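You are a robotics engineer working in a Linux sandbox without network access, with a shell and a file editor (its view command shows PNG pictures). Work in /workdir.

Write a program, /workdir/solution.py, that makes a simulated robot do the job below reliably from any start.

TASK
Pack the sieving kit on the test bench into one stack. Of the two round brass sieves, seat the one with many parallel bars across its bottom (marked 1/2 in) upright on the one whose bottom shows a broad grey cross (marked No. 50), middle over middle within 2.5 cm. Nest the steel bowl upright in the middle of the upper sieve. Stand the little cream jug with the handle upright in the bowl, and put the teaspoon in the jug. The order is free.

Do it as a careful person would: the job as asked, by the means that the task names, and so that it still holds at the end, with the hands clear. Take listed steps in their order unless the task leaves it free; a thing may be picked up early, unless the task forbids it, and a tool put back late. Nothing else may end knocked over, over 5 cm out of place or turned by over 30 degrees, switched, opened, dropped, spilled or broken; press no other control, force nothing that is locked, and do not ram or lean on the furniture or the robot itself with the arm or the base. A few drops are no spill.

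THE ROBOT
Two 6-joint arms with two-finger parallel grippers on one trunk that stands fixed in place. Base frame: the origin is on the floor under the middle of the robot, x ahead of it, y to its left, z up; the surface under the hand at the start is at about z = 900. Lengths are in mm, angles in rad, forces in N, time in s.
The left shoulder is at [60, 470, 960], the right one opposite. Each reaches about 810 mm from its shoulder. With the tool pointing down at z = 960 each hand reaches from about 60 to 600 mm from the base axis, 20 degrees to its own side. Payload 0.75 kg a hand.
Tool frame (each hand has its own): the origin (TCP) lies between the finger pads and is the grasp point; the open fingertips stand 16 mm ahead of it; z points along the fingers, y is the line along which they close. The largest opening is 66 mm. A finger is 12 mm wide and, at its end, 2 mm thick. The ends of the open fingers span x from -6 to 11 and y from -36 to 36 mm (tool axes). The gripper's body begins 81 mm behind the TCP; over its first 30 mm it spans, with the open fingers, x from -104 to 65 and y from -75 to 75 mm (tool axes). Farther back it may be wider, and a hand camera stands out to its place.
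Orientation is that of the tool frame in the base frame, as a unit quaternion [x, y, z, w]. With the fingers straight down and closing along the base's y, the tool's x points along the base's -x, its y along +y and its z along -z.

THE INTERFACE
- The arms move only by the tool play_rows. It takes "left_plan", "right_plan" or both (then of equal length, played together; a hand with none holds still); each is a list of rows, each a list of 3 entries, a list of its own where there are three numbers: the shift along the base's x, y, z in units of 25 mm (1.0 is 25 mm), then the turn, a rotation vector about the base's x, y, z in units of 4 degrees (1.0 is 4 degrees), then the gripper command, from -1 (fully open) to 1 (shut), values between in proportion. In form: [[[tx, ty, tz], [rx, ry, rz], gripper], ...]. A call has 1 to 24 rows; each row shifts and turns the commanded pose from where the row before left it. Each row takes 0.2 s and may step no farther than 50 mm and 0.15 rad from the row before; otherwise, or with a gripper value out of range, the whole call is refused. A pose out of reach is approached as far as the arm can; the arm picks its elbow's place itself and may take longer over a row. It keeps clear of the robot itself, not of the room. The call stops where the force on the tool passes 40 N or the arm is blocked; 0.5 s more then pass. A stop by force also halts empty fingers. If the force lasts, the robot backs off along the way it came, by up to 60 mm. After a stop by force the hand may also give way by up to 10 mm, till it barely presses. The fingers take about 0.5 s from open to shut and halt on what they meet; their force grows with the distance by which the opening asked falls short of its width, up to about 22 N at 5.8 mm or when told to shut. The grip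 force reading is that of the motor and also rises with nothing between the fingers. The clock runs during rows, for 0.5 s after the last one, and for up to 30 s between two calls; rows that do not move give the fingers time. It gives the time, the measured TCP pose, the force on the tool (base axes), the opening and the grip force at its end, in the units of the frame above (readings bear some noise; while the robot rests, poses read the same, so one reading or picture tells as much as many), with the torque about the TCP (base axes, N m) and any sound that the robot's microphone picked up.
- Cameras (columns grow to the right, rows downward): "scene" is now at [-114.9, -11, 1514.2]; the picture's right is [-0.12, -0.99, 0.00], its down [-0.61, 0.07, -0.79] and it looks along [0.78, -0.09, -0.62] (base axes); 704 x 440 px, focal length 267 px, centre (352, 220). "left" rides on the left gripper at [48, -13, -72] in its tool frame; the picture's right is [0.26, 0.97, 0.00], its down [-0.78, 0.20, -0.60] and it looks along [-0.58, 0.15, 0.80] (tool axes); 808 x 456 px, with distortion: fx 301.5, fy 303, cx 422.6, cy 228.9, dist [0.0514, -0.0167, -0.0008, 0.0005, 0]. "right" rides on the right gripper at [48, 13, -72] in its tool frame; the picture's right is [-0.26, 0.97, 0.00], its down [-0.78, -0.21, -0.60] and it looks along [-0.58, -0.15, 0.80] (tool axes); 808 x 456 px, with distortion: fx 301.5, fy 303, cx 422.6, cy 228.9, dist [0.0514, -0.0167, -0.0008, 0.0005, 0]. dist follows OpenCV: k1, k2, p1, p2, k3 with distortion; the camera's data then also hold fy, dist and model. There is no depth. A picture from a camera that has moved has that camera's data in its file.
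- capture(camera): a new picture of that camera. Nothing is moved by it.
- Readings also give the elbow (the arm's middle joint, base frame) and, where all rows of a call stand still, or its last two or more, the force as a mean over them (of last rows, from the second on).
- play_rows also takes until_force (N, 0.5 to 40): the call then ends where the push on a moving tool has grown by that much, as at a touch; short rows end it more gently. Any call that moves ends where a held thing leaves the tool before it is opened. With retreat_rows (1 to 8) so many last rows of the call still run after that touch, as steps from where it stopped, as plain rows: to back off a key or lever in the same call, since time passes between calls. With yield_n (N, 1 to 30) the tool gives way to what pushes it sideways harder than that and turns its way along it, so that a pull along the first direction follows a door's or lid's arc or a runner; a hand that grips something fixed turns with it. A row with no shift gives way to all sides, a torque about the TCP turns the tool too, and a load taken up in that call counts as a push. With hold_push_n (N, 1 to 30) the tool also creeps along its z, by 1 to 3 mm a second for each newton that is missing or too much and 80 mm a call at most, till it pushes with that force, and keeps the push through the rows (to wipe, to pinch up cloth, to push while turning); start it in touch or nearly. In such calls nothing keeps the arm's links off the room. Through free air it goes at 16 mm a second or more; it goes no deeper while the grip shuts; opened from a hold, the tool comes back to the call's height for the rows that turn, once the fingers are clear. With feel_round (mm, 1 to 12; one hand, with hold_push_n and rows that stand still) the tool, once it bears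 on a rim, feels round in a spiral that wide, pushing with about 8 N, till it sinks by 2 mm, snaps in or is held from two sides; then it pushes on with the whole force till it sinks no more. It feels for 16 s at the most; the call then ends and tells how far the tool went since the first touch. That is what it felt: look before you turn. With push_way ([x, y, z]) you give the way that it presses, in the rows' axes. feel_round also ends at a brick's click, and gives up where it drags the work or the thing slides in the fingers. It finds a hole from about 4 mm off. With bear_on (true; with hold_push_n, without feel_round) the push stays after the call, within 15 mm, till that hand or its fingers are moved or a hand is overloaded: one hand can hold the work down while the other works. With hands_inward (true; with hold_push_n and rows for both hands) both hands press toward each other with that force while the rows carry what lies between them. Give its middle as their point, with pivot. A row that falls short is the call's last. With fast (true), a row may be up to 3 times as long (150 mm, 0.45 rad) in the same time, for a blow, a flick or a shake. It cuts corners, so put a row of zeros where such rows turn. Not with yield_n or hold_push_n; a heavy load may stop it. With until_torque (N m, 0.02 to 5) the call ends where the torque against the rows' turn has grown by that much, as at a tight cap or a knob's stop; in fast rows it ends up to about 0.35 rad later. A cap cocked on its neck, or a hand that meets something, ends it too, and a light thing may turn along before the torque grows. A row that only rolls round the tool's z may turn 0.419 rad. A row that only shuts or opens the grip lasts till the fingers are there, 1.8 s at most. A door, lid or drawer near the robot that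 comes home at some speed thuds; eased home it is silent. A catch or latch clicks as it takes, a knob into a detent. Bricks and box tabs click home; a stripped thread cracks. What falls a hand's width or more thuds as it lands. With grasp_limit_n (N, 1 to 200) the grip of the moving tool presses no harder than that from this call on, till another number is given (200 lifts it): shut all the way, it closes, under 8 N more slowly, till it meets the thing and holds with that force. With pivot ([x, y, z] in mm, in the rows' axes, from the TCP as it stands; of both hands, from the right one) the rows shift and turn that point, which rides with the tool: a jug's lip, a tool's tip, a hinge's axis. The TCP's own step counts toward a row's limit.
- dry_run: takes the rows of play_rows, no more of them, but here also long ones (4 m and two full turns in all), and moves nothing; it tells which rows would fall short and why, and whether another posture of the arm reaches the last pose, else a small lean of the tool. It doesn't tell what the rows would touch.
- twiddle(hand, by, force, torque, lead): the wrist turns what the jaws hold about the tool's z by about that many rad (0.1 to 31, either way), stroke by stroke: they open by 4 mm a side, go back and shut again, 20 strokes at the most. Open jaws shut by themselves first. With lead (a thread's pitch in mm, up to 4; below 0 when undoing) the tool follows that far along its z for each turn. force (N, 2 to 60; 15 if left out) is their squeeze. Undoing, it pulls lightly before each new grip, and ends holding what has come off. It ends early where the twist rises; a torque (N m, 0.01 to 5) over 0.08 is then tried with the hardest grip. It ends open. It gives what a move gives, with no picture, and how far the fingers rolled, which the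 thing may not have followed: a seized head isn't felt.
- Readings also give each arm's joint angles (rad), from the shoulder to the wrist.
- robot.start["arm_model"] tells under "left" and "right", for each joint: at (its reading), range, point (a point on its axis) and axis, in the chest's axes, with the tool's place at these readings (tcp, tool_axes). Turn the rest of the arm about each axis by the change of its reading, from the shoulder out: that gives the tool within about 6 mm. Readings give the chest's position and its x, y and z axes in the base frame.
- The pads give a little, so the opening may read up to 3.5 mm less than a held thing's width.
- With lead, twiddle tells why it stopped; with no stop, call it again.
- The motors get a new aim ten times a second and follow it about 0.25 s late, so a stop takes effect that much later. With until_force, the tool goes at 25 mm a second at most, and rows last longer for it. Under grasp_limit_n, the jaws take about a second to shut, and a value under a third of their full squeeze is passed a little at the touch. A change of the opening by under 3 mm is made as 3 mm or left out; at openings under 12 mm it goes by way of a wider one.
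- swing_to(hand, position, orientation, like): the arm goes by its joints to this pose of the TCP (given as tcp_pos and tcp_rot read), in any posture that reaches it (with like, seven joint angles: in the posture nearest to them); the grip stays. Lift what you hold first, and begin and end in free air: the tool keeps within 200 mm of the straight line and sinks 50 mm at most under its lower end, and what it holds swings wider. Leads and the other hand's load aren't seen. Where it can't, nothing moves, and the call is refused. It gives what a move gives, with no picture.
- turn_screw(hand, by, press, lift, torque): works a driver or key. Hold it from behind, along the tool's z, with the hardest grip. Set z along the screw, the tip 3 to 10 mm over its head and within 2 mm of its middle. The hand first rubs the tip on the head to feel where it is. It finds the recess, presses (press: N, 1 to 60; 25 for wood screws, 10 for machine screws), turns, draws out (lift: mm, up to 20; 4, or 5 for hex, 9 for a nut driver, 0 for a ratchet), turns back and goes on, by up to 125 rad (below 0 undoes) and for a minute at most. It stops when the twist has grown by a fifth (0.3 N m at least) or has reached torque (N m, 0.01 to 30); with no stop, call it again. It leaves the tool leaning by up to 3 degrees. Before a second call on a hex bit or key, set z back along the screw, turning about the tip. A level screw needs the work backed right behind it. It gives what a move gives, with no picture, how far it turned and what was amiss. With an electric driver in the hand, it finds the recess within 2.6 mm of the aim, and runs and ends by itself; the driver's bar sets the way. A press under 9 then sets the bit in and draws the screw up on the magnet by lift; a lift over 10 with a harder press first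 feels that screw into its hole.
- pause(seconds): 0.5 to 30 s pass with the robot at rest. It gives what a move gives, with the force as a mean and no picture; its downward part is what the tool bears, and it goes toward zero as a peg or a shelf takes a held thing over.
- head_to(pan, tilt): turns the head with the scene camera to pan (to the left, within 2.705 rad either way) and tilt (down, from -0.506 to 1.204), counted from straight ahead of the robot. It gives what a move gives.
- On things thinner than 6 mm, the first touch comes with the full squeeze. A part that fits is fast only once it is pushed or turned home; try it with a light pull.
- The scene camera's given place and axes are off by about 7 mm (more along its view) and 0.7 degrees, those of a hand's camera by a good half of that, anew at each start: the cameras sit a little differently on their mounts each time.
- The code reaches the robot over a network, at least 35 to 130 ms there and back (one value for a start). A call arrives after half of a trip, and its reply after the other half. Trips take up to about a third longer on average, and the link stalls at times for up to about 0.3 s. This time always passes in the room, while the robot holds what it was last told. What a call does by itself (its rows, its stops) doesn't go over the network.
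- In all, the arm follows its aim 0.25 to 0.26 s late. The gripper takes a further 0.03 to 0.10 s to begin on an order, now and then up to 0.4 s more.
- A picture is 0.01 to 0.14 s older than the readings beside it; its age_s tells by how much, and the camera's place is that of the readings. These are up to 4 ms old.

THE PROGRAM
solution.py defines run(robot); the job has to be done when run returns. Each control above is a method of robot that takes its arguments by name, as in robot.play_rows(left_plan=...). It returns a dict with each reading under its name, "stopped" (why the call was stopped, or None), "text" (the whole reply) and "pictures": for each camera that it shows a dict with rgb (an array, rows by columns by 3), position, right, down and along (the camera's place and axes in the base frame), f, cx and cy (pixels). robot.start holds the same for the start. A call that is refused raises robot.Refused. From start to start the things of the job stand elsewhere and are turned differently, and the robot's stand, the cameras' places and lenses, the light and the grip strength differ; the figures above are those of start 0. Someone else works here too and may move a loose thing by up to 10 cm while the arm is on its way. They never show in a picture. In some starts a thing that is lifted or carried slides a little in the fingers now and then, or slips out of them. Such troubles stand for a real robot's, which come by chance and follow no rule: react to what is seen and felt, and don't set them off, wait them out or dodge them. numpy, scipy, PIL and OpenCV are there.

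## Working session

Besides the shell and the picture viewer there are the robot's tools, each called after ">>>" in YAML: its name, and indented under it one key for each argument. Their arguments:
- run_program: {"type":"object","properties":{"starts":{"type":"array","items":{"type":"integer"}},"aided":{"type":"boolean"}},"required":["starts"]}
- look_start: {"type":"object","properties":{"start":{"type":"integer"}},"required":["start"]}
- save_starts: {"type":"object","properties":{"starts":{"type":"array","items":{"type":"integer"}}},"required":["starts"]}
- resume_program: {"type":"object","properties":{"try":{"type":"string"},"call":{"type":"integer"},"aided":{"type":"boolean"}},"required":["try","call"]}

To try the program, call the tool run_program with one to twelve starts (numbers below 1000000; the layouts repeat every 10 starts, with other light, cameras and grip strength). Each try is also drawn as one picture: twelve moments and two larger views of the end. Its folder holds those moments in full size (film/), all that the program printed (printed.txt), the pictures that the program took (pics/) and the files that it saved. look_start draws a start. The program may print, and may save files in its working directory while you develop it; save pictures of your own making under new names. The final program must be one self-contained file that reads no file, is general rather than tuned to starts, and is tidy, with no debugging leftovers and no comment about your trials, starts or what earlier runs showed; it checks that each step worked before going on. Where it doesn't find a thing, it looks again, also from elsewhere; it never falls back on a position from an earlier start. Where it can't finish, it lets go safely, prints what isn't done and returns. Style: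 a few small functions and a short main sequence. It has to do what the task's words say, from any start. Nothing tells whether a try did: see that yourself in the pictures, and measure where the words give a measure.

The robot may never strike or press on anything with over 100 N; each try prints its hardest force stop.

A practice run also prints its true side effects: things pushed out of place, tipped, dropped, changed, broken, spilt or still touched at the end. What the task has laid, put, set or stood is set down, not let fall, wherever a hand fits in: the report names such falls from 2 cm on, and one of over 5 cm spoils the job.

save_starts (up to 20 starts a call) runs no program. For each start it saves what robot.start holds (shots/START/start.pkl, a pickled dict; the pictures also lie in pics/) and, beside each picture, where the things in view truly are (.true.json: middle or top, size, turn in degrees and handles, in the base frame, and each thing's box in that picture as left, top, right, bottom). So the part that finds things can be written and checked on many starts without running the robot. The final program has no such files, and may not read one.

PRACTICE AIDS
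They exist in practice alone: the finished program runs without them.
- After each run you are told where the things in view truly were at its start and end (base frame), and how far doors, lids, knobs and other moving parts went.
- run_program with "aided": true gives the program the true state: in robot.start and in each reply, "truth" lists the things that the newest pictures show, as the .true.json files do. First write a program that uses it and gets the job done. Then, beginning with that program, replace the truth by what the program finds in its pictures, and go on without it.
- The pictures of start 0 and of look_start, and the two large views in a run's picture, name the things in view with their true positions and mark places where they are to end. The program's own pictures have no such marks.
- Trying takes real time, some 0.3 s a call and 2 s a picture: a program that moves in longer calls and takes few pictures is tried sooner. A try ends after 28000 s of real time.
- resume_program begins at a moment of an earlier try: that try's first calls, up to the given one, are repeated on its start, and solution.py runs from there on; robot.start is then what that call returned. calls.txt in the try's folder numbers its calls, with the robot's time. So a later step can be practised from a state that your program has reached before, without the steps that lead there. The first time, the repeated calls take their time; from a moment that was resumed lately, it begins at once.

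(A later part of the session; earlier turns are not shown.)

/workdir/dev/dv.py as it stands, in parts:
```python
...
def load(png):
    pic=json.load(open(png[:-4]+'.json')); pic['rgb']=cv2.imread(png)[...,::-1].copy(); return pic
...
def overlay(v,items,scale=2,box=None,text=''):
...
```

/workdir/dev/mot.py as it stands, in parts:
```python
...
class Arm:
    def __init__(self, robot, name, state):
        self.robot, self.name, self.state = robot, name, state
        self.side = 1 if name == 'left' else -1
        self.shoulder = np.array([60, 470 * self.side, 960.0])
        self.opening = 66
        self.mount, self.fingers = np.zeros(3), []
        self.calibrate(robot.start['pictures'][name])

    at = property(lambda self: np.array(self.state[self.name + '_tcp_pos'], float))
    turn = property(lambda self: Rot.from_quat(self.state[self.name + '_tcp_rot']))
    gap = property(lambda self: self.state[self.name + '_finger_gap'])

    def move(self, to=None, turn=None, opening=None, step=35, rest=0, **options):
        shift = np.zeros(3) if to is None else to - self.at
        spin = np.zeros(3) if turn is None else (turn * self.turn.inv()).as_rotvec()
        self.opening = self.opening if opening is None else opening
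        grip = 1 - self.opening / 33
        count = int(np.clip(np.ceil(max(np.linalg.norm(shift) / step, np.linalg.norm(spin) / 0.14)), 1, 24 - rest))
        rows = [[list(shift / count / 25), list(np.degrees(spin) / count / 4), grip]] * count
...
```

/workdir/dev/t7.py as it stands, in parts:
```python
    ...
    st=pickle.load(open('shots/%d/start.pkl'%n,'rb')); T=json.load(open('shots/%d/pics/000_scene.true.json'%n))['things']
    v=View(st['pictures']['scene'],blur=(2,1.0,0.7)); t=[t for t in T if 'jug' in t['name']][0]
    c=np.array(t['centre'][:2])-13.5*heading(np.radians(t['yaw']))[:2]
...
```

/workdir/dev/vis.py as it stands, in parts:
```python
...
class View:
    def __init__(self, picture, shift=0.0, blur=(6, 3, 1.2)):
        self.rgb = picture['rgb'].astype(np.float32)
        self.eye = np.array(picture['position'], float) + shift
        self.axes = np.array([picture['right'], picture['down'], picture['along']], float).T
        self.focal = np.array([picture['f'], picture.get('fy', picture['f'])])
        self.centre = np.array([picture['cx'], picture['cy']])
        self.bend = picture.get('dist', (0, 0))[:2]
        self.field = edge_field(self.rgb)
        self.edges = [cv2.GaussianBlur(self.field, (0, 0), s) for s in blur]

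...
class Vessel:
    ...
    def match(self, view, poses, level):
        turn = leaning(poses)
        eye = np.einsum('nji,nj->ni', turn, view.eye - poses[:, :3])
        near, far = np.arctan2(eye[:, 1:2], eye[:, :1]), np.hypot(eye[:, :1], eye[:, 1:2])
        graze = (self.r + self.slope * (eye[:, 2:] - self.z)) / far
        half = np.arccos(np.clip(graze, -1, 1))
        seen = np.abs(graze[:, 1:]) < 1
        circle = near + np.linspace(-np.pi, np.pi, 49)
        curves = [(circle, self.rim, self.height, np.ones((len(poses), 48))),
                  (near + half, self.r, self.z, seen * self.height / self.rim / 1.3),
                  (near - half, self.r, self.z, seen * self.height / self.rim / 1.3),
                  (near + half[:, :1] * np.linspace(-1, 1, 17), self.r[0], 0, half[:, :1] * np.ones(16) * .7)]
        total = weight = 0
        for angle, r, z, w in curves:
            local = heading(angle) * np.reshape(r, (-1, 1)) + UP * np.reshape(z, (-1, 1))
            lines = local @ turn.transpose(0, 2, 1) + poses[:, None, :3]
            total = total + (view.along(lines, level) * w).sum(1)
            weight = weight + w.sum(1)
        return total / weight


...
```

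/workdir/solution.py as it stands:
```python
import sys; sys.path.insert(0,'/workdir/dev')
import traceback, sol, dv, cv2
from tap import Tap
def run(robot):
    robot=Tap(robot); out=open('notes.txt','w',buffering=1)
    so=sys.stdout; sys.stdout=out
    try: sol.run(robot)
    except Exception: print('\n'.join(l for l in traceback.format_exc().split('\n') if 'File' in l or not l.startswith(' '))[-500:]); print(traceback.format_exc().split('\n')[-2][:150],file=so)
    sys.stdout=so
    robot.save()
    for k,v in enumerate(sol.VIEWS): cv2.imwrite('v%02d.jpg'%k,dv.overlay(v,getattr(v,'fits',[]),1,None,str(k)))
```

View /workdir/start0/pics/000_scene.png

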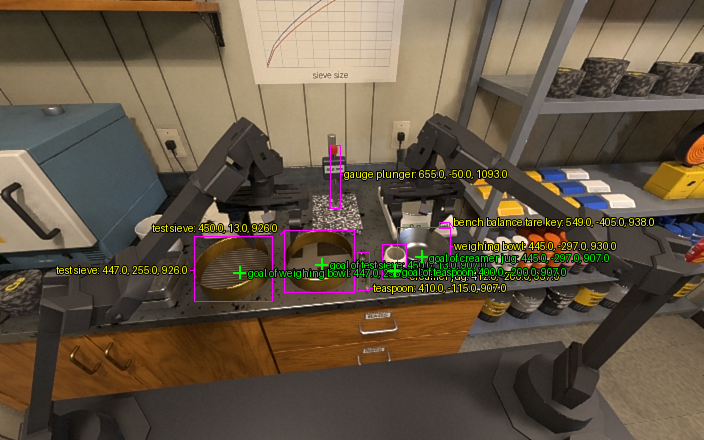

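```bash
cd /workdir; ls runs; ls runs/012_start0 | head -80; cat runs/012_start0/notes.txt | cut -c1-170 | sed -n 60,200p
```

```text
002_start4
003_start2
004_start2
005_start0
005_start5
005_start7
006_start5
007_start5
009_start0
010_start0
011_start0
012_start0
calls.txt
film
film.png
log.pkl
notes.txt
pics
printed.txt
solution.py
v00.jpg
v01.jpg
v02.jpg
v03.jpg
v04.jpg
v05.jpg
v06.jpg
v07.jpg
v08.jpg
v09.jpg
v10.jpg
v11.jpg
v12.jpg
v13.jpg
v14.jpg
v15.jpg
v16.jpg
v17.jpg
v18.jpg
v19.jpg
v20.jpg
v21.jpg
v22.jpg
v23.jpg
v24.jpg
v25.jpg
v26.jpg
v27.jpg
v28.jpg
v29.jpg
v30.jpg
v31.jpg
v32.jpg
v33.jpg
v34.jpg
    seat left [-5.8 -0.4 -1.4] 0.6
    find sieve q 0.65 off [-1.9 -6.9 -4.4] lean [ 2.  -2.3  0. ] n 3
 #53 l d [-113 -113  -45] at [ 332  233 1023] F [ 11 -12   5] gap 66.0 0.1  
 #54 l d [ 11   2 -50] at [340 236 983] F [ 0 -2  6] gap 40.1 0.0  
 #55 l d [  2  -1 -10] at [341 236 968] F [-10   9  -4] gap 40.1 0.1  
 #56 l d [  9   0 -39] at [352 234 933] F [ 1 -3  7] gap 40.1 0.1  
 #57 l d [-1  2 -4] at [351 236 928] F [ 1 -2  7] gap 40.1 0.0  
 #59 l d [0 0 0] at [352 237 927] F [ 1 -1  9] gap 3.7 22.1  
   #60 true [([448.0, 246.0, 931.0], 174.0, 3, [899.0, 963.0]), ([450.0, 13.0, 926.0], 0.0, 0, [900.0, 952.0])]
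 #61 l d [-1 -1 97] at [ 349  237 1002] F [  2  -1 -14] gap 3.7 21.3  
 #62 l d [ 2 -1 22] at [ 350  235 1023] F [  1  -2 -14] gap 3.7 22.2  
   #63 true [([446.0, 243.0, 1027.0], 173.0, 3, [996.0, 1057.0]), ([450.0, 13.0, 926.0], 0.0, 0, [900.0, 952.0])]
 #64 l d [  11 -197    0] at [ 361   40 1031] F [-13  22 -14] gap 3.7 22.3  
 #65 l d [ 0 -2 -8] at [ 361   38 1024] F [-13  24 -15] gap 3.7 22.2  
    find sieve q 0.55 off [3.9 0.3 7.9] lean [-1.5 -2.1  0. ] n 4
   #67 true [([455.0, 14.0, 1028.0], 152.0, 2, [999.0, 1057.0]), ([450.0, 13.0, 926.0], 0.0, 0, [900.0, 952.0])]
   off [ 4.   0.1 51.4]
 #68 l d [-4  0 -8] at [ 358   36 1011] F [  8 -14   2] gap 3.7 22.3  
 #69 l d [-1  1  4] at [ 358   36 1006] F [ 13 -22   2] gap 3.7 21.8  
 #70 l d [0 1 9] at [ 357   37 1007] F [ 10 -16  -6] gap 3.7 22.2  
 #71 l d [0 1 8] at [ 357   38 1013] F [ 4 -8 -9] gap 3.7 21.7  
    find sieve q 0.55 off [-1.1 -0.3 -0.8] lean [-0.9 -1.   0. ] n 6
   #73 true [([451.0, 16.0, 1018.0], 153.0, 2, [989.0, 1047.0]), ([450.0, 13.0, 926.0], 0.0, 0, [900.0, 952.0])]
   off [-1.1  0.3 40.3]
 #74 l d [  0   0 -70] at [ 357   40 1013] F [-7 14 -9] gap 3.7 22.1 the force on the tool changed by as much 
touch True
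    find sieve q 0.50 off [  3.    7.1 -12.8] lean [ 2.7 -2.   0. ] n 6
   #76 true [([450.0, 17.0, 1017.0], 152.0, 1, [988.0, 1045.0]), ([450.0, 13.0, 926.0], 0.0, 0, [900.0, 952.0])]
 #77 l d [0 0 0] at [ 357   40 1013] F [-7  9 -6] gap 21.8 0.1  
 #78 l d [-11   2  69] at [ 346   41 1089] F [-13  24 -13] gap 21.8 0.0  
 #79 l d [-96 429  71] at [ 254  467 1163] F [ 8 -1  4] gap 66.0 0.1  
    find sieve q 0.76 off [-1.   0.7 -0.1] lean [-0.9 -0.6  0. ] n 6
   end off [-1.   0.7 51.9]
   #81 true [([450.0, 16.0, 978.0], 152.0, 0, [952.0, 1004.0]), ([450.0, 13.0, 926.0], 0.0, 0, [900.0, 952.0])]
    plan 3.8 (0, 73, 50) [30. 70. 90.]
 #82 l d [  76 -303    8] at [ 324  169 1169] F [ -7   8 -10] gap 66.0 0.0  
    seat left [-5.6  0.5 -0.3] 0.59
    find sieve q 0.62 off [ -4.6 -16.6   4.9] lean [-2.1 -0.3  0. ] n 2
 #84 r d [  73 -299  -36] at [ 402 -426 1135] F [-12   3  -9] gap 65.6 0.0  
 #85 r d [  6   1 -65] at [ 410 -429 1074] F [ 0 -2  6] gap 65.6 0.1  
    find bowl q 0.55 off [-5.1 -2.4 -1.3] lean [-0.2 -1.   0. ] n 5
 #87 r d [-70 121 -51] at [ 343 -306 1016] F [12  4  3] gap 65.6 0.1  
 #88 r d [ 15  16 -30] at [ 358 -290  994] F [ 1 -2  7] gap 39.8 0.0  
 #89 r d [ 0  0 -9] at [ 358 -289  984] F [1 0 8] gap 39.8 0.0  
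 #90 r d [ 19  16 -36] at [ 374 -275  944] F [-5 -4  3] gap 39.8 0.0  
 #91 r d [3 2 5] at [ 376 -272  946] F [-8 -3 -1] gap 39.8 0.0  
 #93 r d [0 0 0] at [ 378 -272  947] F [-4 -4  1] gap 3.4 22.1  
   #94 true [([444.0, -297.0, 931.0], -1.0, 0, [900.0, 961.0])]
 #95 r d [  0  -1 162] at [ 382 -270 1095] F [  2   1 -10] gap 3.4 22.0  
 #96 r d [-4 -3 14] at [ 378 -272 1108] F [  1   3 -10] gap 3.4 22.0  
   #97 true [([444.0, -297.0, 1087.0], -2.0, 4, [1050.0, 1125.0])]
 #98 r d [  5 295   0] at [ 379   17 1117] F [-12 -19 -13] gap 3.4 22.7  
 #99 r d [ 4  6 -9] at [ 382   24 1106] F [-14 -20 -13] gap 3.4 22.0  
    seat left [-6.3 -0.5 -0.2] 0.58
    find bowl q 0.53 off [ 2.2  5.8 -2.2] lean [0.8 2.7 0. ] n 6
   #101 true [([452.0, 25.0, 1085.0], 18.0, 3, [1048.0, 1122.0])]
   off [  0.8   7.2 100. ]
 #102 r d [-1 -7  4] at [ 383   21 1104] F [3 6 1] gap 3.4 22.0  
 #103 r d [-2 -5  7] at [ 383   19 1098] F [16 25 10] gap 3.4 22.2  
 #104 r d [-2 -2 13] at [ 383   16 1105] F [  2   2 -10] gap 3.4 22.1  
 #105 r d [-2  0  5] at [ 384   16 1114] F [15 19  8] gap 3.4 22.1  
    find bowl q 0.54 off [14.8 -8.3 -5.3] lean [0.9 1.  0. ] n 6
   #107 true [([454.0, 17.0, 1095.0], 18.0, 3, [1059.0, 1131.0])]
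   off [ 17.7  -9.3 102.5]
 #108 r d [-18   9 -78] at [ 364   21 1038] F [14 20  3] gap 3.4 22.2  
 #109 r d [ 3  4 -1] at [ 364   22 1042] F [-4 -8 -9] gap 3.4 21.8  
 #110 r d [ 2  2 -6] at [ 366   24 1052] F [-10 -18  -8] gap 3.4 22.1  
 #111 r d [  0   1 -15] at [ 364   26 1043] F [0 1 5] gap 3.4 21.5  
    find bowl q 0.52 off [-2.8 -1.2 -2.3] lean [-0.4  0.3  0. ] n 6
   #113 true [([434.0, 27.0, 1022.0], 18.0, 3, [985.0, 1058.0])]
   off [-4.4  0.5 28.6]
 #114 r d [ 4  0 -4] at [ 366   26 1036] F [-5 -6  0] gap 3.4 22.1  
 #115 r d [3 0 3] at [ 369   26 1037] F [-4 -7 -1] gap 3.4 22.3  
 #116 r d [  0   0 -59] at [ 369   26 1035] F [-10 -15  -8] gap 3.4 21.7 the force on the tool changed by as much 
touch True
    find bowl q 0.52 off [ 28.  -24.6   5.1] lean [1.9 7.7 0. ] n 2
   #118 true [([439.0, 27.0, 1014.0], 18.0, 3, [978.0, 1051.0])]
 #119 r d [0 0 0] at [ 368   26 1035] F [-1 -1 -1] gap 21.4 0.0  
 #120 r d [-19 -36  57] at [ 354   -4 1084] F [ 9 16  3] gap 21.4 0.1  
 #121 r d [-104 -466   76] at [ 252 -472 1178] F [ 3  0 -8] gap 66.0 0.0  
    find bowl q 0.70 off [-7.7 13.   2.9] lean [-0.9 -2.6  0. ] n 6
   end off [-7.7 13.   6.9]
   #123 true [([440.0, 30.0, 986.0], 17.0, 0, [956.0, 1017.0])]
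    plan 5.5 (2, 0, 58) [50. 40. 60.]
 #124 l d [-2 11  4] at [ 323  172 1169] F [  9 -11  11] gap 66.0 0.0  
    find bowl q 0.68 off [-7.7 -7.3 -0.5] lean [-0.6 -2.2  0. ] n 6
 #126 r d [ 100  227 -113] at [ 349 -252 1071] F [ 0 -1  6] gap 66.0 0.1  
 #127 r d [  3   5 -66] at [ 352 -244 1006] F [ 2 -1  7] gap 66.0 0.0  
    find jug q 0.59 off [-16.7  -6.8   0.1] lean [-0.8  2.   0. ] n 3
 #129 r d [ 14  15 -10] at [ 362 -230  989] F [-9 -7 -4] gap 66.0 0.1  
 #130 r d [4 1 6] at [ 365 -227  996] F [-11  -6  -2] gap 66.0 0.1  
    find jug q 0.63 off [-0.6 -0.1  0.9] lean [-0.3  0.3  0. ] n 6
 #132 r d [ 7  3 -5] at [ 370 -224  990] F [-11  -6   0] gap 66.0 0.1  
 #133 r d [ 28  23 -29] at [ 399 -203  961] F [-10  -7   2] gap 66.0 0.1  
 #135 r d [0 0 0] at [ 401 -203  961] F [-10  -7   0] gap 61.5 21.8  
   #136 true [([413.0, -201.0, 938.0], -3.0, 0, [900.0, 975.0])]
 #137 r d [ -3   2 145] at [ 402 -197 1092] F [  2   0 -10] gap 61.5 22.3  
 #138 r d [-4 -4 15] at [ 397 -200 1106] F [  2   1 -10] gap 61.5 22.4  
   #139 true [([409.0, -197.0, 1083.0], -3.0, 0, [1045.0, 1120.0])]
 #140 r d [ 56 236  -3] at [ 454   29 1112] F [-16 -18 -11] gap 61.5 22.3  
 #141 r d [-1  7 -9] at [ 454   38 1103] F [-17 -21 -12] gap 61.5 22.5  
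    find jug q 0.46 off [14.9  0.6 -5.1] lean [-0.3  4.5  0. ] n 6
   #143 true [([465.0, 46.0, 1078.0], 17.0, 1, [1040.0, 1117.0])]
   off [21.5  4.6 79.1]
 #144 r d [-22  -5   5] at [ 436   40 1086] F [19 21  5] gap 61.5 22.1  
 #145 r d [-4 -7 22] at [ 432   35 1109] F [17 20  6] gap 61.5 21.9  
    find jug q 0.49 off [ 10.5 -16.3  -5.9] lean [-2.6  6.4  0. ] n 6
   #147 true [([442.0, 43.0, 1085.0], 17.0, 1, [1046.0, 1123.0])]
   off [  9.6 -14.6  79.8]
 #148 r d [-10  15 -55] at [ 420   45 1063] F [12 14  4] gap 61.5 21.5  
 #149 r d [ 2  4 -8] at [ 419   47 1063] F [-4 -6 -3] gap 61.5 21.8  
 #150 r d [ 3  2 -8] at [ 418   49 1060] F [-12 -13  -4] gap 61.5 22.0  
 #151 r d [ 4  0 -6] at [ 421   49 1055] F [-13 -17  -8] gap 61.5 21.6  
    find jug q 0.56 off [ 8.8 -2.3 -9.9] lean [-2.4 -0.4  0. ] n 6
   #153 true [([432.0, 57.0, 1030.0], 18.0, 1, [991.0, 1068.0])]
   off [ 7.9 -2.7 15.1]
 #154 r d [-8  3 10] at [ 418   50 1058] F [-10 -13  -9] gap 61.5 21.7  
 #155 r d [-5  1  7] at [ 415   53 1060] F [ -8 -11  -8] gap 61.5 22.3  
 #156 r d [-2 -1  5] at [ 414   54 1060] F [ 7 11  1] gap 61.5 22.0  
 #157 r d [-1 -2  4] at [ 414   54 1061] F [14 18  1] gap 61.5 22.1  
 #158 r d [  0   0 -45] at [ 415   49 1029] F [14 14  6] gap 61.5 22.1  
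touch False
    find jug q 0.57 off [-15.5   9.3  -1.9] lean [-1.7  3.6  0. ] n 3
   #160 true [([426.0, 57.0, 1004.0], 18.0, 1, [966.0, 1042.0])]
 #161 r d [0 0 0] at [ 416   49 1029] F [5 5 3] gap 66.0 0.0  
 #162 r d [-27 -48  44] at [ 386    8 1065] F [11 17  2] gap 66.0 0.1  
 #163 r d [ 0  0 25] at [ 385    6 1082] F [ 0  1 -9] gap 66.0 0.0  
 #164 r d [-135 -476   78] at [ 250 -470 1191] F [-1  1 -9] gap 66.0 0.0  
    find jug q 0.58 off [-19.4  -5.3  -5.9] lean [-1.3  7.5  0. ] n 3
   end off [-25.   -7.3  -3.9]
   #166 true [([423.0, 38.0, 999.0], -12.0, 8, [956.0, 1042.0])]
 #167 l d [-72 296 -11] at [ 254  473 1167] F [9 0 7] gap 66.0 0.1  
```

```bash
cd /workdir; ls runs/012_start0/pics | head -20; ls runs/012_start0/pics | wc -l; df -h . | tail -1; python3 -c "
import pickle,numpy as np
s=pickle.load(open('shots/0/start.pkl','rb'))
m=s['arm_model']['right']
print(m.keys() if isinstance(m,dict) else type(m))
for k,v in m.items(): print(k,v)
L=pickle.load(open('runs/012_start0/log.pkl','rb'))
for t in L[-1][2].get('truth') or L[-2][2]['truth']: print(t)
print(L[-1][2].keys())
"
```

```text
000_left.json
000_left.png
000_right.json
000_right.png
000_scene.json
000_scene.png
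005_scene.json
005_scene.png
008_right.json
008_right.png
010_right.json
010_right.png
013_right.json
013_right.png
018_right.json
018_right.png
021_scene.json
021_scene.png
024_scene.json
024_scene.png
132
/dev/vda        252G  3.1G   79G   4% /
dict_keys(['at', 'range', 'point', 'axis', 'slides', 'tcp', 'tool_axes'])
at [0.86027, 0.07627, 0.0, 1.12766, 0.00035, 1.94814, 0.85626]
range [[-3.05433, 3.05433], [-1.81514, 1.22173], [0.0, 0.0], [0.03491, 3.10669], [-3.05433, 3.05433], [-1.8326, 2.19911], [-3.05433, 3.05433]]
point [[60.0, -470.0, -48.0], [60.0, -470.0, 0.0], [60.0, -470.0, 0.0], [113.6, -407.7, 294.6], [235.4, -266.2, 366.3], [296.3, -195.4, 402.2], [295.5, -196.2, 297.5]]
axis [[0.0, 0.0, 1.0], [-0.758, 0.6522, 0.0], [0.0, 0.0, 0.0], [-0.758, 0.6522, 0.0], [0.6088, 0.7076, 0.3588], [-0.7581, 0.6521, 0.0004], [-0.007, -0.0076, -0.9999]]
slides [False, False, False, False, False, False, False]
tcp [294.9, -196.9, 202.5]
tool_axes [[-1.0, -0.0034, 0.0062], [-0.0034, 1.0, -0.0076], [-0.0062, -0.0076, -1.0]]
{'name': 'test sieve', 'centre': [446.0, 20.0, 978.0], 'size': [200.0, 200.0, 52.0], 'yaw': 153.0, 'tilt': 0, 'foot_top_z': [952.0, 1004.0]}
{'name': 'test sieve', 'centre': [450.0, 13.0, 926.0], 'size': [200.0, 200.0, 52.0], 'yaw': 0.0, 'tilt': 0, 'foot_top_z': [900.0, 952.0]}
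{'name': 'weighing bowl', 'centre': [434.0, 36.0, 986.0], 'size': [156.0, 152.0, 61.0], 'yaw': 18.0, 'tilt': 0, 'foot_top_z': [956.0, 1017.0]}
{'name': 'creamer jug', 'centre': [423.0, 38.0, 999.0], 'size': [90.0, 63.0, 75.0], 'yaw': -12.0, 'tilt': 8, 'foot_top_z': [956.0, 1042.0]}
{'name': 'teaspoon', 'centre': [440.0, -222.0, 907.0], 'size': [140.0, 29.0, 14.0], 'yaw': 83.0, 'tilt': 13, 'foot_top_z': [897.0, 918.0], 'handles': [[438.0, -241.0, 907.0]]}
{'name': 'pan of damp stone', 'centre': [410.0, 490.0, 952.0], 'size': [200.0, 140.0, 35.0], 'yaw': -87.0, 'tilt': 0, 'foot_top_z': [935.0, 970.0]}
{'name': 'pan of damp stone', 'centre': [410.0, 490.0, 917.0], 'size': [200.0, 140.0, 35.0], 'yaw': -90.0, 'tilt': 0, 'foot_top_z': [900.0, 935.0]}
{'name': 'tin of asphalt binder', 'centre': [410.0, 660.0, 927.0], 'size': [80.0, 80.0, 55.0], 'yaw': 0.0, 'tilt': 0, 'foot_top_z': [900.0, 955.0]}
{'name': 'sample cup', 'centre': [560.0, 490.0, 955.0], 'size': [90.0, 88.0, 110.0], 'yaw': 0.0, 'tilt': 0, 'foot_top_z': [900.0, 1010.0]}
{'name': 'bench balance tare key', 'centre': [549.0, -405.0, 938.0], 'handles': [[548.0, -405.0, 941.0]], 'moves': 'slides', 'axis': [0.42, 0.0, -0.91], 'now': -0.0, 'shut_open': [0.0, 3.0]}
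{'name': 'sample oven power switch', 'centre': [506.0, 715.0, 957.0], 'handles': [[502.0, 715.0, 956.0]], 'moves': 'turns', 'axis': [0.0, 1.0, 0.0], 'pivot': [510.0, 715.0, 958.0], 'now': -12.0, 'shut_open': [-12.0, 12.0]}
{'name': 'asphalt core', 'centre': [410.0, 770.0, 931.0], 'size': [100.0, 100.0, 62.0], 'yaw': 0.0, 'tilt': 0, 'foot_top_z': [900.0, 962.0]}
{'name': 'sample oven door', 'centre': [495.0, 823.0, 1137.0], 'handles': [[446.0, 655.0, 1135.0]], 'moves': 'turns', 'axis': [0.0, 0.0, -1.0], 'pivot': [482.0, 1040.0, 1000.0], 'now': 0.0, 'shut_open': [0.0, 110.0]}
dict_keys(['stopped', 'text', 'taken', 'truth'])
```

```bash
cd /workdir; cat runs/012_start0/printed.txt | head; cat runs/012_start0/notes.txt | cut -c1-170 | sed -n 1,58p
```

```text
    seat left [-6.2 -0.8 -0.6] 0.56
    seat right [-0.2  3.8 -1.5] 0.57
 #1 l d [-30 390  -1] at [ 252  470 1164] F [10  1  8] gap 66.0 0.1  
 #2 r d [ -45 -273   -2] at [ 254 -474 1166] F [10  0  9] gap 66.0 0.0  
    scan sieve [457.  21.] [0.75, 0.71, 0.38, 0.37]
    scan sieve [456. 266.] [0.71, 0.38, 0.35, 0.28]
    scan jug [ 409. -198.] [0.82, 0.47, 0.41, 0.33]
    scan bowl [ 454. -296.] [0.4, 0.35, 0.32, 0.31]
    scan spoon [(412, -109, 0, 1.04), (307, -480, 265, 0.75), (373, 457, 270, 0.7)]
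    plan 2.4 (0, 0, 15) [20.  0. 40.]
 #5 r d [  60  276 -116] at [ 307 -200 1043] F [ -6 -10  -4] gap 66.0 0.1  
    seat right [ 0.3  3.1 -2.1] 0.59
    find jug q 0.75 off [-17.5  -4.1   1.9] lean [1.1 3.  0. ] n 3
 #7 r d [ 25  91 -18] at [ 335 -109 1026] F [ -8 -14  -6] gap 66.0 0.1  
    seat right [ 0.2  3.1 -1.5] 0.63
    find teaspoon q 0.28 off [  3.1 -10.2   1.5] lean [-0.5 -1.  -2.6] n 3
    plan 2.5 (0, 0, 15) [20. -3. 40.]
 #9 r d [ 56  -9 -59] at [ 388 -112  973] F [0 1 5] gap 29.9 0.0  
 #10 r d [ 2 -6 -6] at [ 391 -118  965] F [2 4 7] gap 29.9 0.1  
    find teaspoon q 0.36 off [ 9.7 -1.6 -8.3] lean [-1.6 -0.8 -2.4] n 3
 #12 r d [  8   0 -31] at [ 399 -118  935] F [0 1 5] gap 24.1 0.0  
 #13 r d [  0   0 -45] at [ 398 -121  919] F [-5 -6 -5] gap 24.1 0.8 the force on the tool changed by as much 
touch True
 #14 r d [0 0 0] at [ 397 -123  919] F [-1 -3  0] gap 6.5 3.3  
 #16 r d [16  1 55] at [ 414 -121  970] F [-2 -2 -3] gap 2.7 2.9  
   #17 true [([424.0, -117.0, 946.0], 8.0, 94, [894.0, 997.0])]
 #18 r d [-1 -1 53] at [ 416 -120 1014] F [-2 -3 -9] gap 2.7 2.5  
 #19 r d [-2 -2  9] at [ 415 -120 1022] F [10 12  0] gap 2.7 2.6  
   #20 true [([424.0, -117.0, 997.0], 8.0, 94, [944.0, 1049.0])]
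 #22 r d [0 0 0] at [ 415 -120 1023] F [15 17  4] gap 2.0 22.2  
   #23 true [([424.0, -116.0, 998.0], 9.0, 95, [946.0, 1051.0])]
 #25 r d [-1 -2 81] at [ 411 -123 1122] F [-14 -18 -13] gap 2.0 21.7  
 #26 r d [  3   2 -17] at [ 413 -121 1106] F [-11 -12  -8] gap 2.0 21.9  
   #27 true [([422.0, -117.0, 1080.0], 9.0, 95, [1028.0, 1133.0])]
 #28 r d [ -48 -112   -1] at [ 370 -231 1096] F [12 11  7] gap 2.0 22.3  
 #29 r d [-5 -2  8] at [ 367 -234 1104] F [11 10  8] gap 2.0 21.8  
    find jug q 0.78 off [ 1.   9.6 -8.1] lean [2.2 1.6 0. ] n 5
 #31 r d [39 31  0] at [ 399 -205 1111] F [-13  -7 -10] gap 2.0 22.1  
 #32 r d [ 7  3 -6] at [ 405 -203 1104] F [-12  -8 -10] gap 2.0 22.2  
   #33 true [([410.0, -193.0, 1079.0], 54.0, 99, [1027.0, 1131.0])]
 #35 r d [  1   1 -75] at [ 409 -202 1036] F [0 2 7] gap 2.0 22.8  
 #36 r d [-3  0 -7] at [ 408 -203 1028] F [2 0 6] gap 2.0 22.0  
   #37 true [([412.0, -193.0, 1002.0], 54.0, 99, [950.0, 1054.0])]
 #38 r d [0 0 0] at [ 407 -203 1026] F [-2 -2  3] gap 2.7 2.5  
 #39 r d [ 20  18 -22] at [ 424 -187 1000] F [-12 -10  -3] gap 2.7 2.1  
   #40 true [([429.0, -177.0, 975.0], 55.0, 99, [921.0, 1028.0])]
 #41 r d [0 0 0] at [ 425 -187 1000] F [2 2 2] gap 29.6 0.1  
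 #42 r d [-15 -13  50] at [ 411 -196 1034] F [ 1  0 -8] gap 65.6 0.0  
 #43 r d [-1 -3 16] at [ 410 -199 1051] F [ 3  1 -6] gap 65.6 0.0  
 #44 r d [-98 -82  47] at [ 317 -284 1112] F [8 8 6] gap 65.6 0.2  
 #45 r d [ -5   2 -14] at [ 310 -283 1100] F [9 6 8] gap 65.6 0.0  
    seat right [-0.6  3.4 -1.9] 0.63
    find jug q 0.77 off [ 6.8  6.9 -4.6] lean [ 2.1 -0.8  0. ] n 6
   #47 true [([438.0, -184.0, 952.0], 69.0, 50, [894.0, 1010.0])]
    plan 0.7 (0, -99, 30) [   0.  -80. -100.]
 #48 r d [ 27 156  67] at [ 332 -130 1164] F [ -7 -11  -9] gap 65.6 0.1  
    find sieve q 0.71 off [ -0.5 -20.9  -6.2] lean [-2.  -0.4  0. ] n 6
 #50 l d [ 191 -123  -33] at [ 439  351 1127] F [-18   6 -13] gap 66.0 0.0  
```

```bash
cd /workdir; cp dev/sol.py dev/sol_v1.py; cat > dev/sol.py <<'EOF'
"""Packs the sieving kit into one stack: spoon in jug, sieve on sieve, bowl in sieve, jug in bowl.

Each round begins with a look over the bench and does the first step that is still open.
Things are found by matching their outlines to the edges in a picture: roughly with the head's camera, then
closely with the camera of the hand that takes them. The head and the free hand watch each setting down.
A pose is a thing's foot (x, y, z), its lean (about x, about y) and its heading, in mm and rad.
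"""
import itertools
from collections import namedtuple

import cv2
import numpy as np
from scipy.spatial.transform import Rotation as Rot

BENCH = 900.0
UP = np.array([0.0, 0.0, 1.0])
DOWN = Rot.from_quat([0, 1, 0, 0])
REACH = 570.0  # comfortable distance from shoulder to wrist
WRIST = 200.0  # from wrist to TCP
RNG = np.random.default_rng(0)


class Setback(Exception):
    """A step did not work and has to begin again with a new look."""


# Geometry

def heading(angle):
    return np.stack([np.cos(angle), np.sin(angle), 0 * angle], -1)


def bearing(vector):
    return np.arctan2(vector[1], vector[0])


def wrapped(angle):
    return (angle + np.pi) % (2 * np.pi) - np.pi


def apart(a, b):
    return np.linalg.norm(a[..., :2] - b[..., :2], axis=-1)


def upright(foot, way=0.0):
    return np.r_[foot[:3], 0, 0, way]


def raised(poses, height):
    return poses + upright(height * UP)


def leaning(poses):
    return Rot.from_rotvec(poses[..., 3:] * [1, 1, 0])


def attitude(poses):
    return leaning(poses) * Rot.from_rotvec(poses[..., 5:] * UP)


def posed(foot, turn):
    way = 2 * np.arctan2(*turn.as_quat()[2:])
    return np.r_[foot, (turn * Rot.from_rotvec(-way * UP)).as_rotvec()[:2], wrapped(way)]


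def placed(points, poses):
    return points @ attitude(poses).as_matrix().transpose(0, 2, 1) + poses[:, None, :3]


def tool(yaw, tilt=0.0, lean=0.0):
    """Fingers down, closing across yaw, tilted forward along yaw and leant to its left."""
    return Rot.from_euler('ZXY', [yaw, lean, -tilt]) * DOWN


def grid(pose, xs, ys, zs=(0,), ways=(0,)):
    return pose + np.stack(np.meshgrid(xs, ys, zs, [0], [0], ways), -1).reshape(-1, 6)


# Pictures and outlines

def sample(image, pixels):
    flat = pixels.astype(np.float32).reshape(len(pixels), -1, 2)
    parts = [cv2.remap(image, flat[k:k + 30000], None, cv2.INTER_LINEAR) for k in range(0, len(flat), 30000)]
    return np.concatenate(parts).reshape(pixels.shape[:-1] + image.shape[2:])


def camera(picture):
    axes = np.array([picture['right'], picture['down'], picture['along']], float).T
    return np.array(picture['position'], float), axes


class View:
    """A picture with its camera, and the direction of its edges from coarse to fine."""

    def __init__(self, picture, eye, axes, blurs, hidden=()):
        self.rgb, self.eye, self.axes = picture['rgb'], eye, axes
        self.focal = np.array([picture['f'], picture.get('fy', picture['f'])])
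        self.centre = np.array([picture['cx'], picture['cy']])
        self.bend = picture.get('dist', (0, 0))[:2]
        image = cv2.GaussianBlur(np.sqrt(self.rgb.astype(np.float32) / 255), (0, 0), 0.7)
        gx, gy = cv2.Sobel(image, -1, 1, 0) / 8, cv2.Sobel(image, -1, 0, 1) / 8
        field = np.dstack([(gx * gx - gy * gy).sum(2), (2 * gx * gy).sum(2)])
        field /= (gx * gx + gy * gy).sum(2, keepdims=True) + 0.02 ** 2
        for points in hidden:
            cv2.fillConvexPoly(field, cv2.convexHull(self.pixels(points).astype(np.int32)), (0, 0))
        self.edges = [cv2.GaussianBlur(field, (0, 0), blur) for blur in blurs]

    def pixels(self, points):
        local = (points - self.eye) @ self.axes
        flat = local[..., :2] / np.maximum(local[..., 2:], 1)
        r2 = np.minimum((flat * flat).sum(-1, keepdims=True), 3)
        return flat * (1 + self.bend[0] * r2 + self.bend[1] * r2 * r2) * self.focal + self.centre

    def along(self, lines, level):
        """For each piece of the lines, how clearly an edge runs along it (-1 to 1)."""
        uv = self.pixels(lines)
        du, dv = np.moveaxis(np.diff(uv, axis=-2), -1, 0)
        edge = sample(self.edges[level], (uv[..., 1:, :] + uv[..., :-1, :]) / 2)
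        return (edge[..., 0] * (dv * dv - du * du) - edge[..., 1] * 2 * du * dv) / (du * du + dv * dv + 1e-6)


def head_view(robot):
    picture = robot.capture(camera='scene')['pictures']['scene']
    return View(picture, *camera(picture), (2, 1.2, 0.7))


class Vessel:
    """A round thing, given by its radius over its height; its outline is the rim, two flanks and the foot."""
    least, swivel = 0.25, 0

    def __init__(self, name, profile, flanks, level):
        z, r = np.array(profile, float).T
        self.name, self.flanks, self.level = name, flanks, level
        self.height, self.rim, self.radius = z[-1], r[-1], r.max()
        self.z = np.linspace(0, self.height, 11)
        self.r = np.interp(self.z, z, r)
        self.slope = np.gradient(self.r, self.z)

    def match(self, view, poses, level):
        turn = leaning(poses).as_matrix()
        eye = np.einsum('nji,nj->ni', turn, view.eye - poses[:, :3])
        near, distance = np.arctan2(eye[:, 1:2], eye[:, :1]), np.hypot(eye[:, :1], eye[:, 1:2])
        graze = (self.r + self.slope * (eye[:, 2:] - self.z)) / distance
        half = np.arccos(np.clip(graze, -1, 1))
        flank = (np.abs(graze[:, 1:]) < 1) * self.flanks * self.height / self.rim
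        curves = [(near + np.linspace(-np.pi, np.pi, 49), self.rim, self.height, np.ones((len(poses), 48))),
                  (near + half, self.r, self.z, flank), (near - half, self.r, self.z, flank),
                  (near + half[:, :1] * np.linspace(-1, 1, 17), self.r[0], 0, half[:, :1] * np.full(16, self.flanks))]
        total = weight = 0
        for angle, r, z, share in curves:
            points = heading(angle) * np.reshape(r, (-1, 1)) + UP * np.reshape(z, (-1, 1))
            total = total + (view.along(points @ turn.transpose(0, 2, 1) + poses[:, None, :3], level) * share).sum(1)
            weight = weight + share.sum(1)
        return total / weight


def stroke(start, end, side, count):
    return np.c_[np.linspace(start, end, count), np.full(count, side), np.full(count, 7)]


def oval(length, width, angles):
    return np.c_[46 + length * np.cos(angles), width * np.sin(angles), np.full(len(angles), 9)]


class Spoon:
    """The teaspoon; its foot is under its middle when it lies flat, and its scoop points along its heading."""
    name, least, swivel = 'teaspoon', 0.15, 0.04
    handle = np.array([(19, 2.1, 13), (10, 1.8, 12), (2, 1.8, 10), (-6, 2, 9), (-14, 2.3, 8), (-22, 2.7, 7),
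                       (-30, 3.1, 6), (-38, 3.5, 6), (-46, 3.8, 5), (-55, 4.2, 5), (-63, 4.2, 4), (-68, 3.1, 3),
                       (-70, 0, 3)])
    handle = np.r_[handle, handle[-2::-1] * [1, -1, 1]]
    scoop = oval(24, 14.5, np.linspace(-2.9, 2.9, 25))

    def match(self, view, poses, level):
        parts = [view.along(placed(part, poses), level).mean(1) for part in (self.handle, self.scoop)]
        return (np.mean(parts, 0) + np.min(parts, 0)) / 2


CROSS = Vessel('No. 50 sieve', [(0, 100), (52, 100)], flanks=0.7, level=0)
BARS = Vessel('1/2 in sieve', [(0, 100), (52, 100)], flanks=0.7, level=52)
BOWL = Vessel('bowl', [(0, 50), (6, 58), (61, 77)], flanks=0.2, level=56)
JUG = Vessel('jug', [(0, 26), (4, 28.5), (30, 31.7), (43, 31.5), (75, 26.8)], flanks=0.7, level=58)
SPOON = Spoon()


# Finding things

def climb(score, start, spread, count=250, rounds=15):
    """Cross-entropy search for the best score(trials, level), from coarse edges to fine ones."""
    best = mean = start
    cov = np.diag(np.square(spread))
    for k in range(rounds):
        trials = RNG.multivariate_normal(mean, cov, count)
        trials[0] = best
        scores = score(trials, 3 * k // rounds)
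        elite = trials[np.argsort(-scores)[:count // 10]]
        best, mean, cov = elite[0], elite.mean(0), 0.3 * cov + 0.7 * np.cov(elite.T)
    return best, scores.max()


def peaks(poses, scores, count, distance):
    found = []
    while len(found) < count and len(poses):
        found.append(poses[scores.argmax()])
        keep = np.linalg.norm(poses[:, :3] - found[-1][:3], axis=1) > distance
        poses, scores = poses[keep], scores[keep]
    return found


def best_fit(score, poses, spread, level=0):
    """Tries all the poses, refines the most promising ones and gives the best with its score."""
    scores = np.concatenate([score(poses[k:k + 5000], level) for k in range(0, len(poses), 5000)])
    return max((climb(score, start, spread) for start in peaks(poses, scores, 6, 10)), key=lambda fit: fit[1])


def find(views, shape, guess, reach, rise=8, lean=0.05, ways=(0,)):
    """The pose near the guess at which the shape fits the views best; rise and lean are the guess's doubt."""
    def score(poses, level):
        doubt = np.square((poses - guess)[:, 2:5] / [rise, lean, lean]).sum(1)
        return np.mean([shape.match(view, poses, level) for view in views], 0) - 0.005 * doubt

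    steps = np.arange(-reach, reach + 1, 4)
    rises = rise * np.arange(1 - len(views), len(views))
    pose, quality = best_fit(score, grid(guess, steps, steps, rises, ways), [5, 5, rise, lean, lean, shape.swivel])
    if quality < shape.least:
        raise Setback(f'the {shape.name} is not where it was expected')
    return pose


def bench_places(step, where, margin):
    poses = grid(upright(BENCH * UP), np.arange(300, 610, step), np.arange(-540, 480, step))
    for shape, pose in where.items():
        poses = poses[apart(poses, pose) > shape.radius + margin]
    return poses


def stack_places(middle, level):
    steps = np.arange(-40, 41, 5)
    return grid(upright(np.r_[middle[:2], BENCH + level]), steps, steps)


def scan(view, shape, *places):
    """The best of these places for the shape."""
    pose, quality = best_fit(lambda poses, level: shape.match(view, poses, level), np.concatenate(places),
                             [4, 4, 0, 0, 0, 0], level=1)
    if quality < 0.3:
        raise Setback(f'no {shape.name} in sight')
    return pose


def floor_contrast(view, sieve):
    """How much the sieve's bottom varies in broad patches: much for the cross, little for the bars."""
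    floor = grid(upright(4 * UP), np.arange(-96, 97, 2), np.arange(-96, 97, 2))[:, :3].reshape(97, 97, 3)
    ray = view.eye - sieve[:3] - floor
    seen = (apart(floor, UP) < 88) & (apart(floor + ray * 48 / ray[..., 2:], UP) < 90)
    grey = np.log(sample(view.rgb, view.pixels(floor + sieve[:3])).mean(-1) + 5.0)
    broad = cv2.GaussianBlur(grey * seen, (0, 0), 3.5) / (cv2.GaussianBlur(1.0 * seen, (0, 0), 3.5) + 1e-6)
    return broad[seen].std()


def handle_way(view, jug):
    """The direction in which a loop of the jug's own colour stands out from it."""
    body = np.median(sample(view.rgb, view.pixels(jug[:3] + 45 * UP + 10 * heading(np.arange(7.0)))), 0)
    change = np.log((view.rgb + 8.0) / (body + 8))
    cream = np.exp(-(np.minimum(change.mean(2), 0) / 0.45) ** 2 - ((change[..., 0] - change[..., 2]) / 0.15) ** 2)
    loop = np.array([(38, 0, 60), (45, 0, 60), (51, 0, 55), (54, 0, 46), (54, 0, 36), (53, 0, 26), (46, 0, 20)])
    poses = grid(upright(jug), [0], [0], ways=np.radians(np.arange(0, 360, 5)))
    seen = sample(cream, view.pixels(placed(loop, poses)))
    stands_out = (seen - np.maximum(np.roll(seen, 4, 0), np.roll(seen, -4, 0))).clip(0).mean(1)
    return poses[stands_out.argmax(), 5]


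def scan_vessels(view):
    """Where the four vessels stand, on the bench or on the stack."""
    bench = bench_places(5, {}, 0)
    first = scan(view, BARS, bench, raised(bench, BARS.level))
    second = scan(view, CROSS, bench_places(5, {BARS: first}, 75), stack_places(first, BENCH + BARS.level - first[2]))
    sieves = sorted([first, second], key=lambda pose: (round(pose[2]), -floor_contrast(view, pose)))
    where = dict(zip((CROSS, BARS), sieves))
    for shape in (JUG, BOWL):
        stack = stack_places(where[BARS], shape.level) if where[BARS][2] > BENCH + 1 else bench[:0]
        where[shape] = scan(view, shape, bench_places(5, where, shape.radius - 25), stack)
    where[JUG][5] = handle_way(view, where[JUG])
    return where


def scan_spoon(view, where):
    """Likely places of the spoon: a line and an oval that are lighter or warmer than the plain bench round them."""
    ground = np.log(cv2.medianBlur(view.rgb, 21) + np.float32(8))
    change = np.log(cv2.GaussianBlur(view.rgb.astype(np.float32), (0, 0), 0.5) + 8) - ground
    warmth = cv2.GaussianBlur(change[..., 0] - change[..., 2], (0, 0), 0.7)
    shine = np.clip(np.maximum(change.mean(2) / 0.25, warmth / 0.15), 0, 1)
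    marks = np.maximum(shine, np.clip(-change.mean(2) / 0.4, 0, 1))
    scoop = np.r_[oval(17, 10, np.linspace(0, 5.65, 10)), stroke(36, 56, 0, 3)]
    around = np.r_[stroke(-66, 10, 13, 8), stroke(-66, 10, -13, 8), stroke(-100, -82, 0, 3),
                   oval(35, 24, np.linspace(-2.2, 2.2, 11))]
    places, found = bench_places(3.5, where, 8), []
    for way in np.radians(np.arange(0, 360, 5)):
        def seen(image, points, poses):
            return sample(image, view.pixels(placed(points, upright(0 * UP, way)[None]) + poses[:, None, :3]))

        line = seen(shine, stroke(-66, 18, 0, 12), places).mean(1)
        best = np.argsort(-line)[:1500]
        poses = places[best] + upright(0 * UP, way)
        shade = seen(ground, around, poses)
        uneven = np.abs(shade - np.median(shade, 1, keepdims=True)).mean((1, 2))
        scores = line[best] + seen(shine, scoop, poses).mean(1) - 2 * seen(marks, around, poses).mean(1) - 2 * uneven
        found.append(np.c_[poses, scores][scores > 0.6])
    found = np.concatenate(found)
    return peaks(found[:, :6], found[:, 6], 3, 60)


# The arms

class Arm:
    """One arm with its hand camera. Its pictures correct the camera's seat and the tool's read orientation."""
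    finger = np.array([(16.1, 42.9, -12.5), (9.8, 33, 14.8), (0, 33, 14.8), (-13.9, 37, -22.5)])
    finger_bulk = np.array([(12, -1, 17), (-2, -1, 17), (20, 12, -12), (26, 60, -45), (-24, 2, -45), (-24, 60, -45)])

    def __init__(self, robot, name, readings):
        self.robot, self.name, self.readings = robot, name, readings
        self.shoulder = np.array([60, 470 if name == 'left' else -470, 960.0])
        self.opening, self.skew, self.load = 66, Rot.identity(), None
        self.seat, self.finger_edges = np.zeros(3), []
        self.calibrate(robot.start['pictures'][name])

    @property
    def at(self):
        return np.array(self.readings[self.name + '_tcp_pos'], float)

    @property
    def turn(self):
        return self.skew * Rot.from_quat(self.readings[self.name + '_tcp_rot'])

    @property
    def gap(self):
        return self.readings[self.name + '_finger_gap']

    @property
    def held(self):
        """The pose of the thing in the fingers."""
        return posed(self.at + self.turn.apply(self.load[0]), self.turn * self.load[1])

    @held.setter
    def held(self, pose):
        self.load = self.turn.inv().apply(pose[:3] - self.at), self.turn.inv() * attitude(pose)

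    def yaw(self, at, turn):
        """The tool's yaw, counted so that the wrist never rolls through its end stop."""
        out = bearing(at - self.shoulder)
        return out + wrapped(bearing(turn.apply([0, 1, 0])) - np.pi / 2 - out)

    def path(self, to, turn, step):
        swing = (self.yaw(to, turn) - self.yaw(self.at, self.turn)) * UP
        slant = (Rot.from_rotvec(-swing) * turn * self.turn.inv()).as_rotvec()
        count = 1 + int(max(np.linalg.norm(to - self.at) / step, (abs(swing[2]) + np.linalg.norm(slant)) / 0.14))
        shares = np.linspace(0, 1, count + 1)[:, None]
        turns = Rot.from_rotvec(shares * swing) * Rot.from_rotvec(shares * slant)
        spins = self.skew.inv().apply((turns[1:] * turns[:-1].inv()).as_rotvec(degrees=True))
        return [[list((to - self.at) / count / 25), list(spin / 4), 1 - self.opening / 33] for spin in spins]

    def play(self, rows, **options):
        for k in range(0, len(rows), 24):
            self.readings.update(self.robot.play_rows(**{self.name + '_plan': rows[k:k + 24]}, **options))
            if self.readings['stopped']:
                raise Setback(self.readings['stopped'])

    def go(self, to, turn=None, within=np.inf, step=35, opening=None):
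        """Moves straight, and makes up for what the soft joints leave undone till it is within so many mm."""
        turn = self.turn if turn is None else turn
        self.opening = self.opening if opening is None else opening
        for _ in range(4):
            self.play(self.path(to, turn, step))
            if np.linalg.norm(to - self.at) < within and (turn * self.turn.inv()).magnitude() < within / 100:
                return

    def bring(self, pose, **options):
        """Moves the held thing to this pose."""
        turn = attitude(pose) * self.load[1].inv()
        self.go(pose[:3] - turn.apply(self.load[0]), turn, **options)
        if self.gap < 1:
            raise Setback('the fingers are empty')

    def rest(self, rows, opening=None, **options):
        self.opening = self.opening if opening is None else opening
        self.play([[[0, 0, 0], [0, 0, 0], 1 - self.opening / 33]] * rows, **options)

    def touch_down(self):
        """Sinks until the tool, or what it holds, bears on something."""
        self.rest(10, hold_push_n=2, push_way=[0, 0, -1])

    def park(self):
        home = self.shoulder + [190, 0, 200]
        if self.at[2] < 1070:
            self.go(np.r_[self.at[:2], 1090])
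        if apart(self.at, home) > 30:
            self.go(home, DOWN, step=45, opening=66)

    def view(self, picture, seat, hidden=()):
        eye, axes = camera(picture)
        eye = self.at + self.skew.apply(eye - self.at) + self.turn.apply(seat)
        return View(picture, eye, self.skew.as_matrix() @ axes, (6, 3, 1.2), hidden)

    def calibrate(self, picture):
        """Finds the camera's seat from the open fingers' outline, which stays put from picture to picture."""
        view = self.view(picture, np.zeros(3))
        self.finger_edges.append(view.edges)
        view.edges = np.mean(self.finger_edges, 0)
        steps = np.r_[np.linspace(0, 1, 13, False), np.linspace(1, 2, 6, False), np.linspace(2, 3, 14)]
        edge = np.stack([np.interp(steps, range(4), axis) for axis in self.finger.T], -1)
        outline, axes = np.stack([edge, edge * [1, -1, 1]]), self.turn.as_matrix().T

        def score(seats, level):
            return view.along((outline - seats[:, None, None]) @ axes + self.at, level).mean((1, 2))

        self.seat = max((climb(score, start, [5, 5, 5]) for start in (self.seat, 0 * UP)), key=lambda fit: fit[1])[0]

    def look(self):
        picture = self.robot.capture(camera=self.name)['pictures'][self.name]
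        if self.gap > 64 and len(self.finger_edges) < 4:
            self.calibrate(picture)
        bulk = self.finger_bulk + [0, self.gap / 2, 0]
        return self.view(picture, self.seat, [self.at + self.turn.apply(bulk * [1, side, 1]) for side in (1, -1)])

    def sight(self, shape, guess, reach, **doubt):
        """Finds a standing thing; the lean that it seems to have is taken as the tool's own error."""
        pose = find([self.look()], shape, upright(guess, guess[5]), reach, **doubt)
        level = leaning(pose).inv()
        if (level * self.skew).magnitude() > 0.25:
            raise Setback(f'the {shape.name} does not stand upright')
        self.skew = level * self.skew
        return upright(self.at + level.apply(pose[:3] - self.at), pose[5])


class Watch:
    """The head's camera and the free hand's camera, brought into agreement on the vessel that takes a thing."""

    def __init__(self, arm, shape, pose):
        way = bearing(pose[:3] - arm.shoulder)
        arm.go(np.r_[pose[:2], BENCH + 230] - 280 * heading(way), tool(way, 0.4), within=20)
        self.arm, self.shape = arm, shape
        self.pose = find([head_view(arm.robot)], shape, pose, 20, rise=0.1, lean=0.001)
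        self.offset = (self.pose - arm.sight(shape, self.pose, 60))[:3]

    def look(self):
        views = [head_view(self.arm.robot), self.arm.look()]
        views[1].eye += self.offset
        self.pose = find(views, self.shape, self.pose, 20, rise=0.1, lean=0.001)
        return views


# Choosing a grip

class Grip(namedtuple('Grip', 'offset tilt lean opening')):
    """How a hand holds a thing: the TCP's offset from its foot (forward, left, up) and the tool's slant."""

    def pose(self, foot, yaw):
        return foot[:3] + Rot.from_rotvec(yaw * UP).apply(self.offset), tool(yaw, self.tilt, self.lean)


def rim_grips(radius, height, lean, opening):
    return [Grip((0, side * radius, height), tilt, -side * lean, opening)
            for side, tilt in itertools.product((1, -1), np.radians([0, 15, 30, 42]))]


GRIPS = {BARS: rim_grips(99, 30, 0.17, 40), BOWL: rim_grips(73, 50, 0.31, 30),
         JUG: [Grip((2, 0, 60), tilt, 0, 66) for tilt in np.radians([35, 40, 45, 50])],
         SPOON: [Grip((50, 0, 16), tilt, 0, 24) for tilt in np.radians([-15, 0, 10])]}


def obstacles(where, but):
    """The other things as upright cylinders: the middle of each top, and its radius."""
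    tops = {shape: [(pose[:3] + shape.height * UP, shape.radius)] for shape, pose in where.items() if shape is not but}
    return sum(tops.values(), [(where[JUG][:3] + 46 * heading(where[JUG][5]) + 62 * UP, 10)])


def awkwardness(arm, grip, foot, yaw, rise, near):
    """A cost for stretching, twisting, coming from the bench's crowded back, or nearing the obstacles."""
    at, turn = grip.pose(foot, yaw)
    half = grip.opening / 2
    hull = np.array([(5, half + 3, 15), (12, half + 10, -5), (-8, half + 10, -5), (18, half + 18, -25),
                     (-15, half + 18, -25), (27, half + 27, -55), (-27, half + 27, -55), (28, 77, -81), (-28, 77, -81),
                     (28, 40, -81), (-28, 40, -81), (28, 0, -81), (-28, 0, -81), (62, 20, -72), (-115, 30, -100)])
    points = at + turn.apply(np.r_[hull, hull * [1, -1, 1]])
    depth = max([0] + [np.minimum(radius - apart(points, top), top[2] - points[:, 2]).max() + 8 for top, radius in near])
    stretch = np.linalg.norm(at + rise * UP - turn.apply(WRIST * UP) - arm.shoulder) - REACH
    twist = wrapped(yaw - bearing(at - arm.shoulder))
    behind = (at[0] - foot[0] + apart(at, foot)) / 30
    return depth / 2 + max(stretch, 0) / 4 + twist ** 2 / 2 + twist ** 6 / 50 + behind + 3 * abs(grip.tilt)


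def plan(arm, shape, where, goal, carry):
    """The best grip, with the yaws for taking the vessel and for setting it down."""
    def best_yaw(grip, foot, near):
        return min((awkwardness(arm, grip, foot, yaw, carry - foot[2], near), yaw)
                   for yaw in np.radians(np.arange(-180, 180, 10)))

    near = obstacles(where, but=shape)
    options = [(best_yaw(grip, where[shape], near), best_yaw(grip, goal, ()), grip) for grip in GRIPS[shape]]
    take, put, grip = min(options, key=lambda option: option[0][0] + option[1][0])
    return grip, take[1], put[1]


# The steps

def approach(arm, shape, pose, turn, yaw, back, height, **doubt):
    """Comes down to look at a thing from nearby."""
    for extra, within in ((60, np.inf), (0, 12)):
        arm.go(pose[:3] - back * heading(yaw) + (height + extra) * UP, turn, within)
    seen = arm.sight(shape, pose, 110, **doubt)
    if apart(seen, pose) > 45:
        raise Setback(f'the {shape.name} has been moved')
    return seen


def close_on(arm, shape, pose, narrowest, widest):
    arm.rest(4, opening=0)
    if not narrowest < arm.gap < widest:
        raise Setback(f'the fingers missed the {shape.name}')
    arm.held = pose


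def take_vessel(arm, shape, pose, grip, yaw):
    back, height = (75, 105) if shape is JUG else (85 + 100 * grip.tilt, 170)
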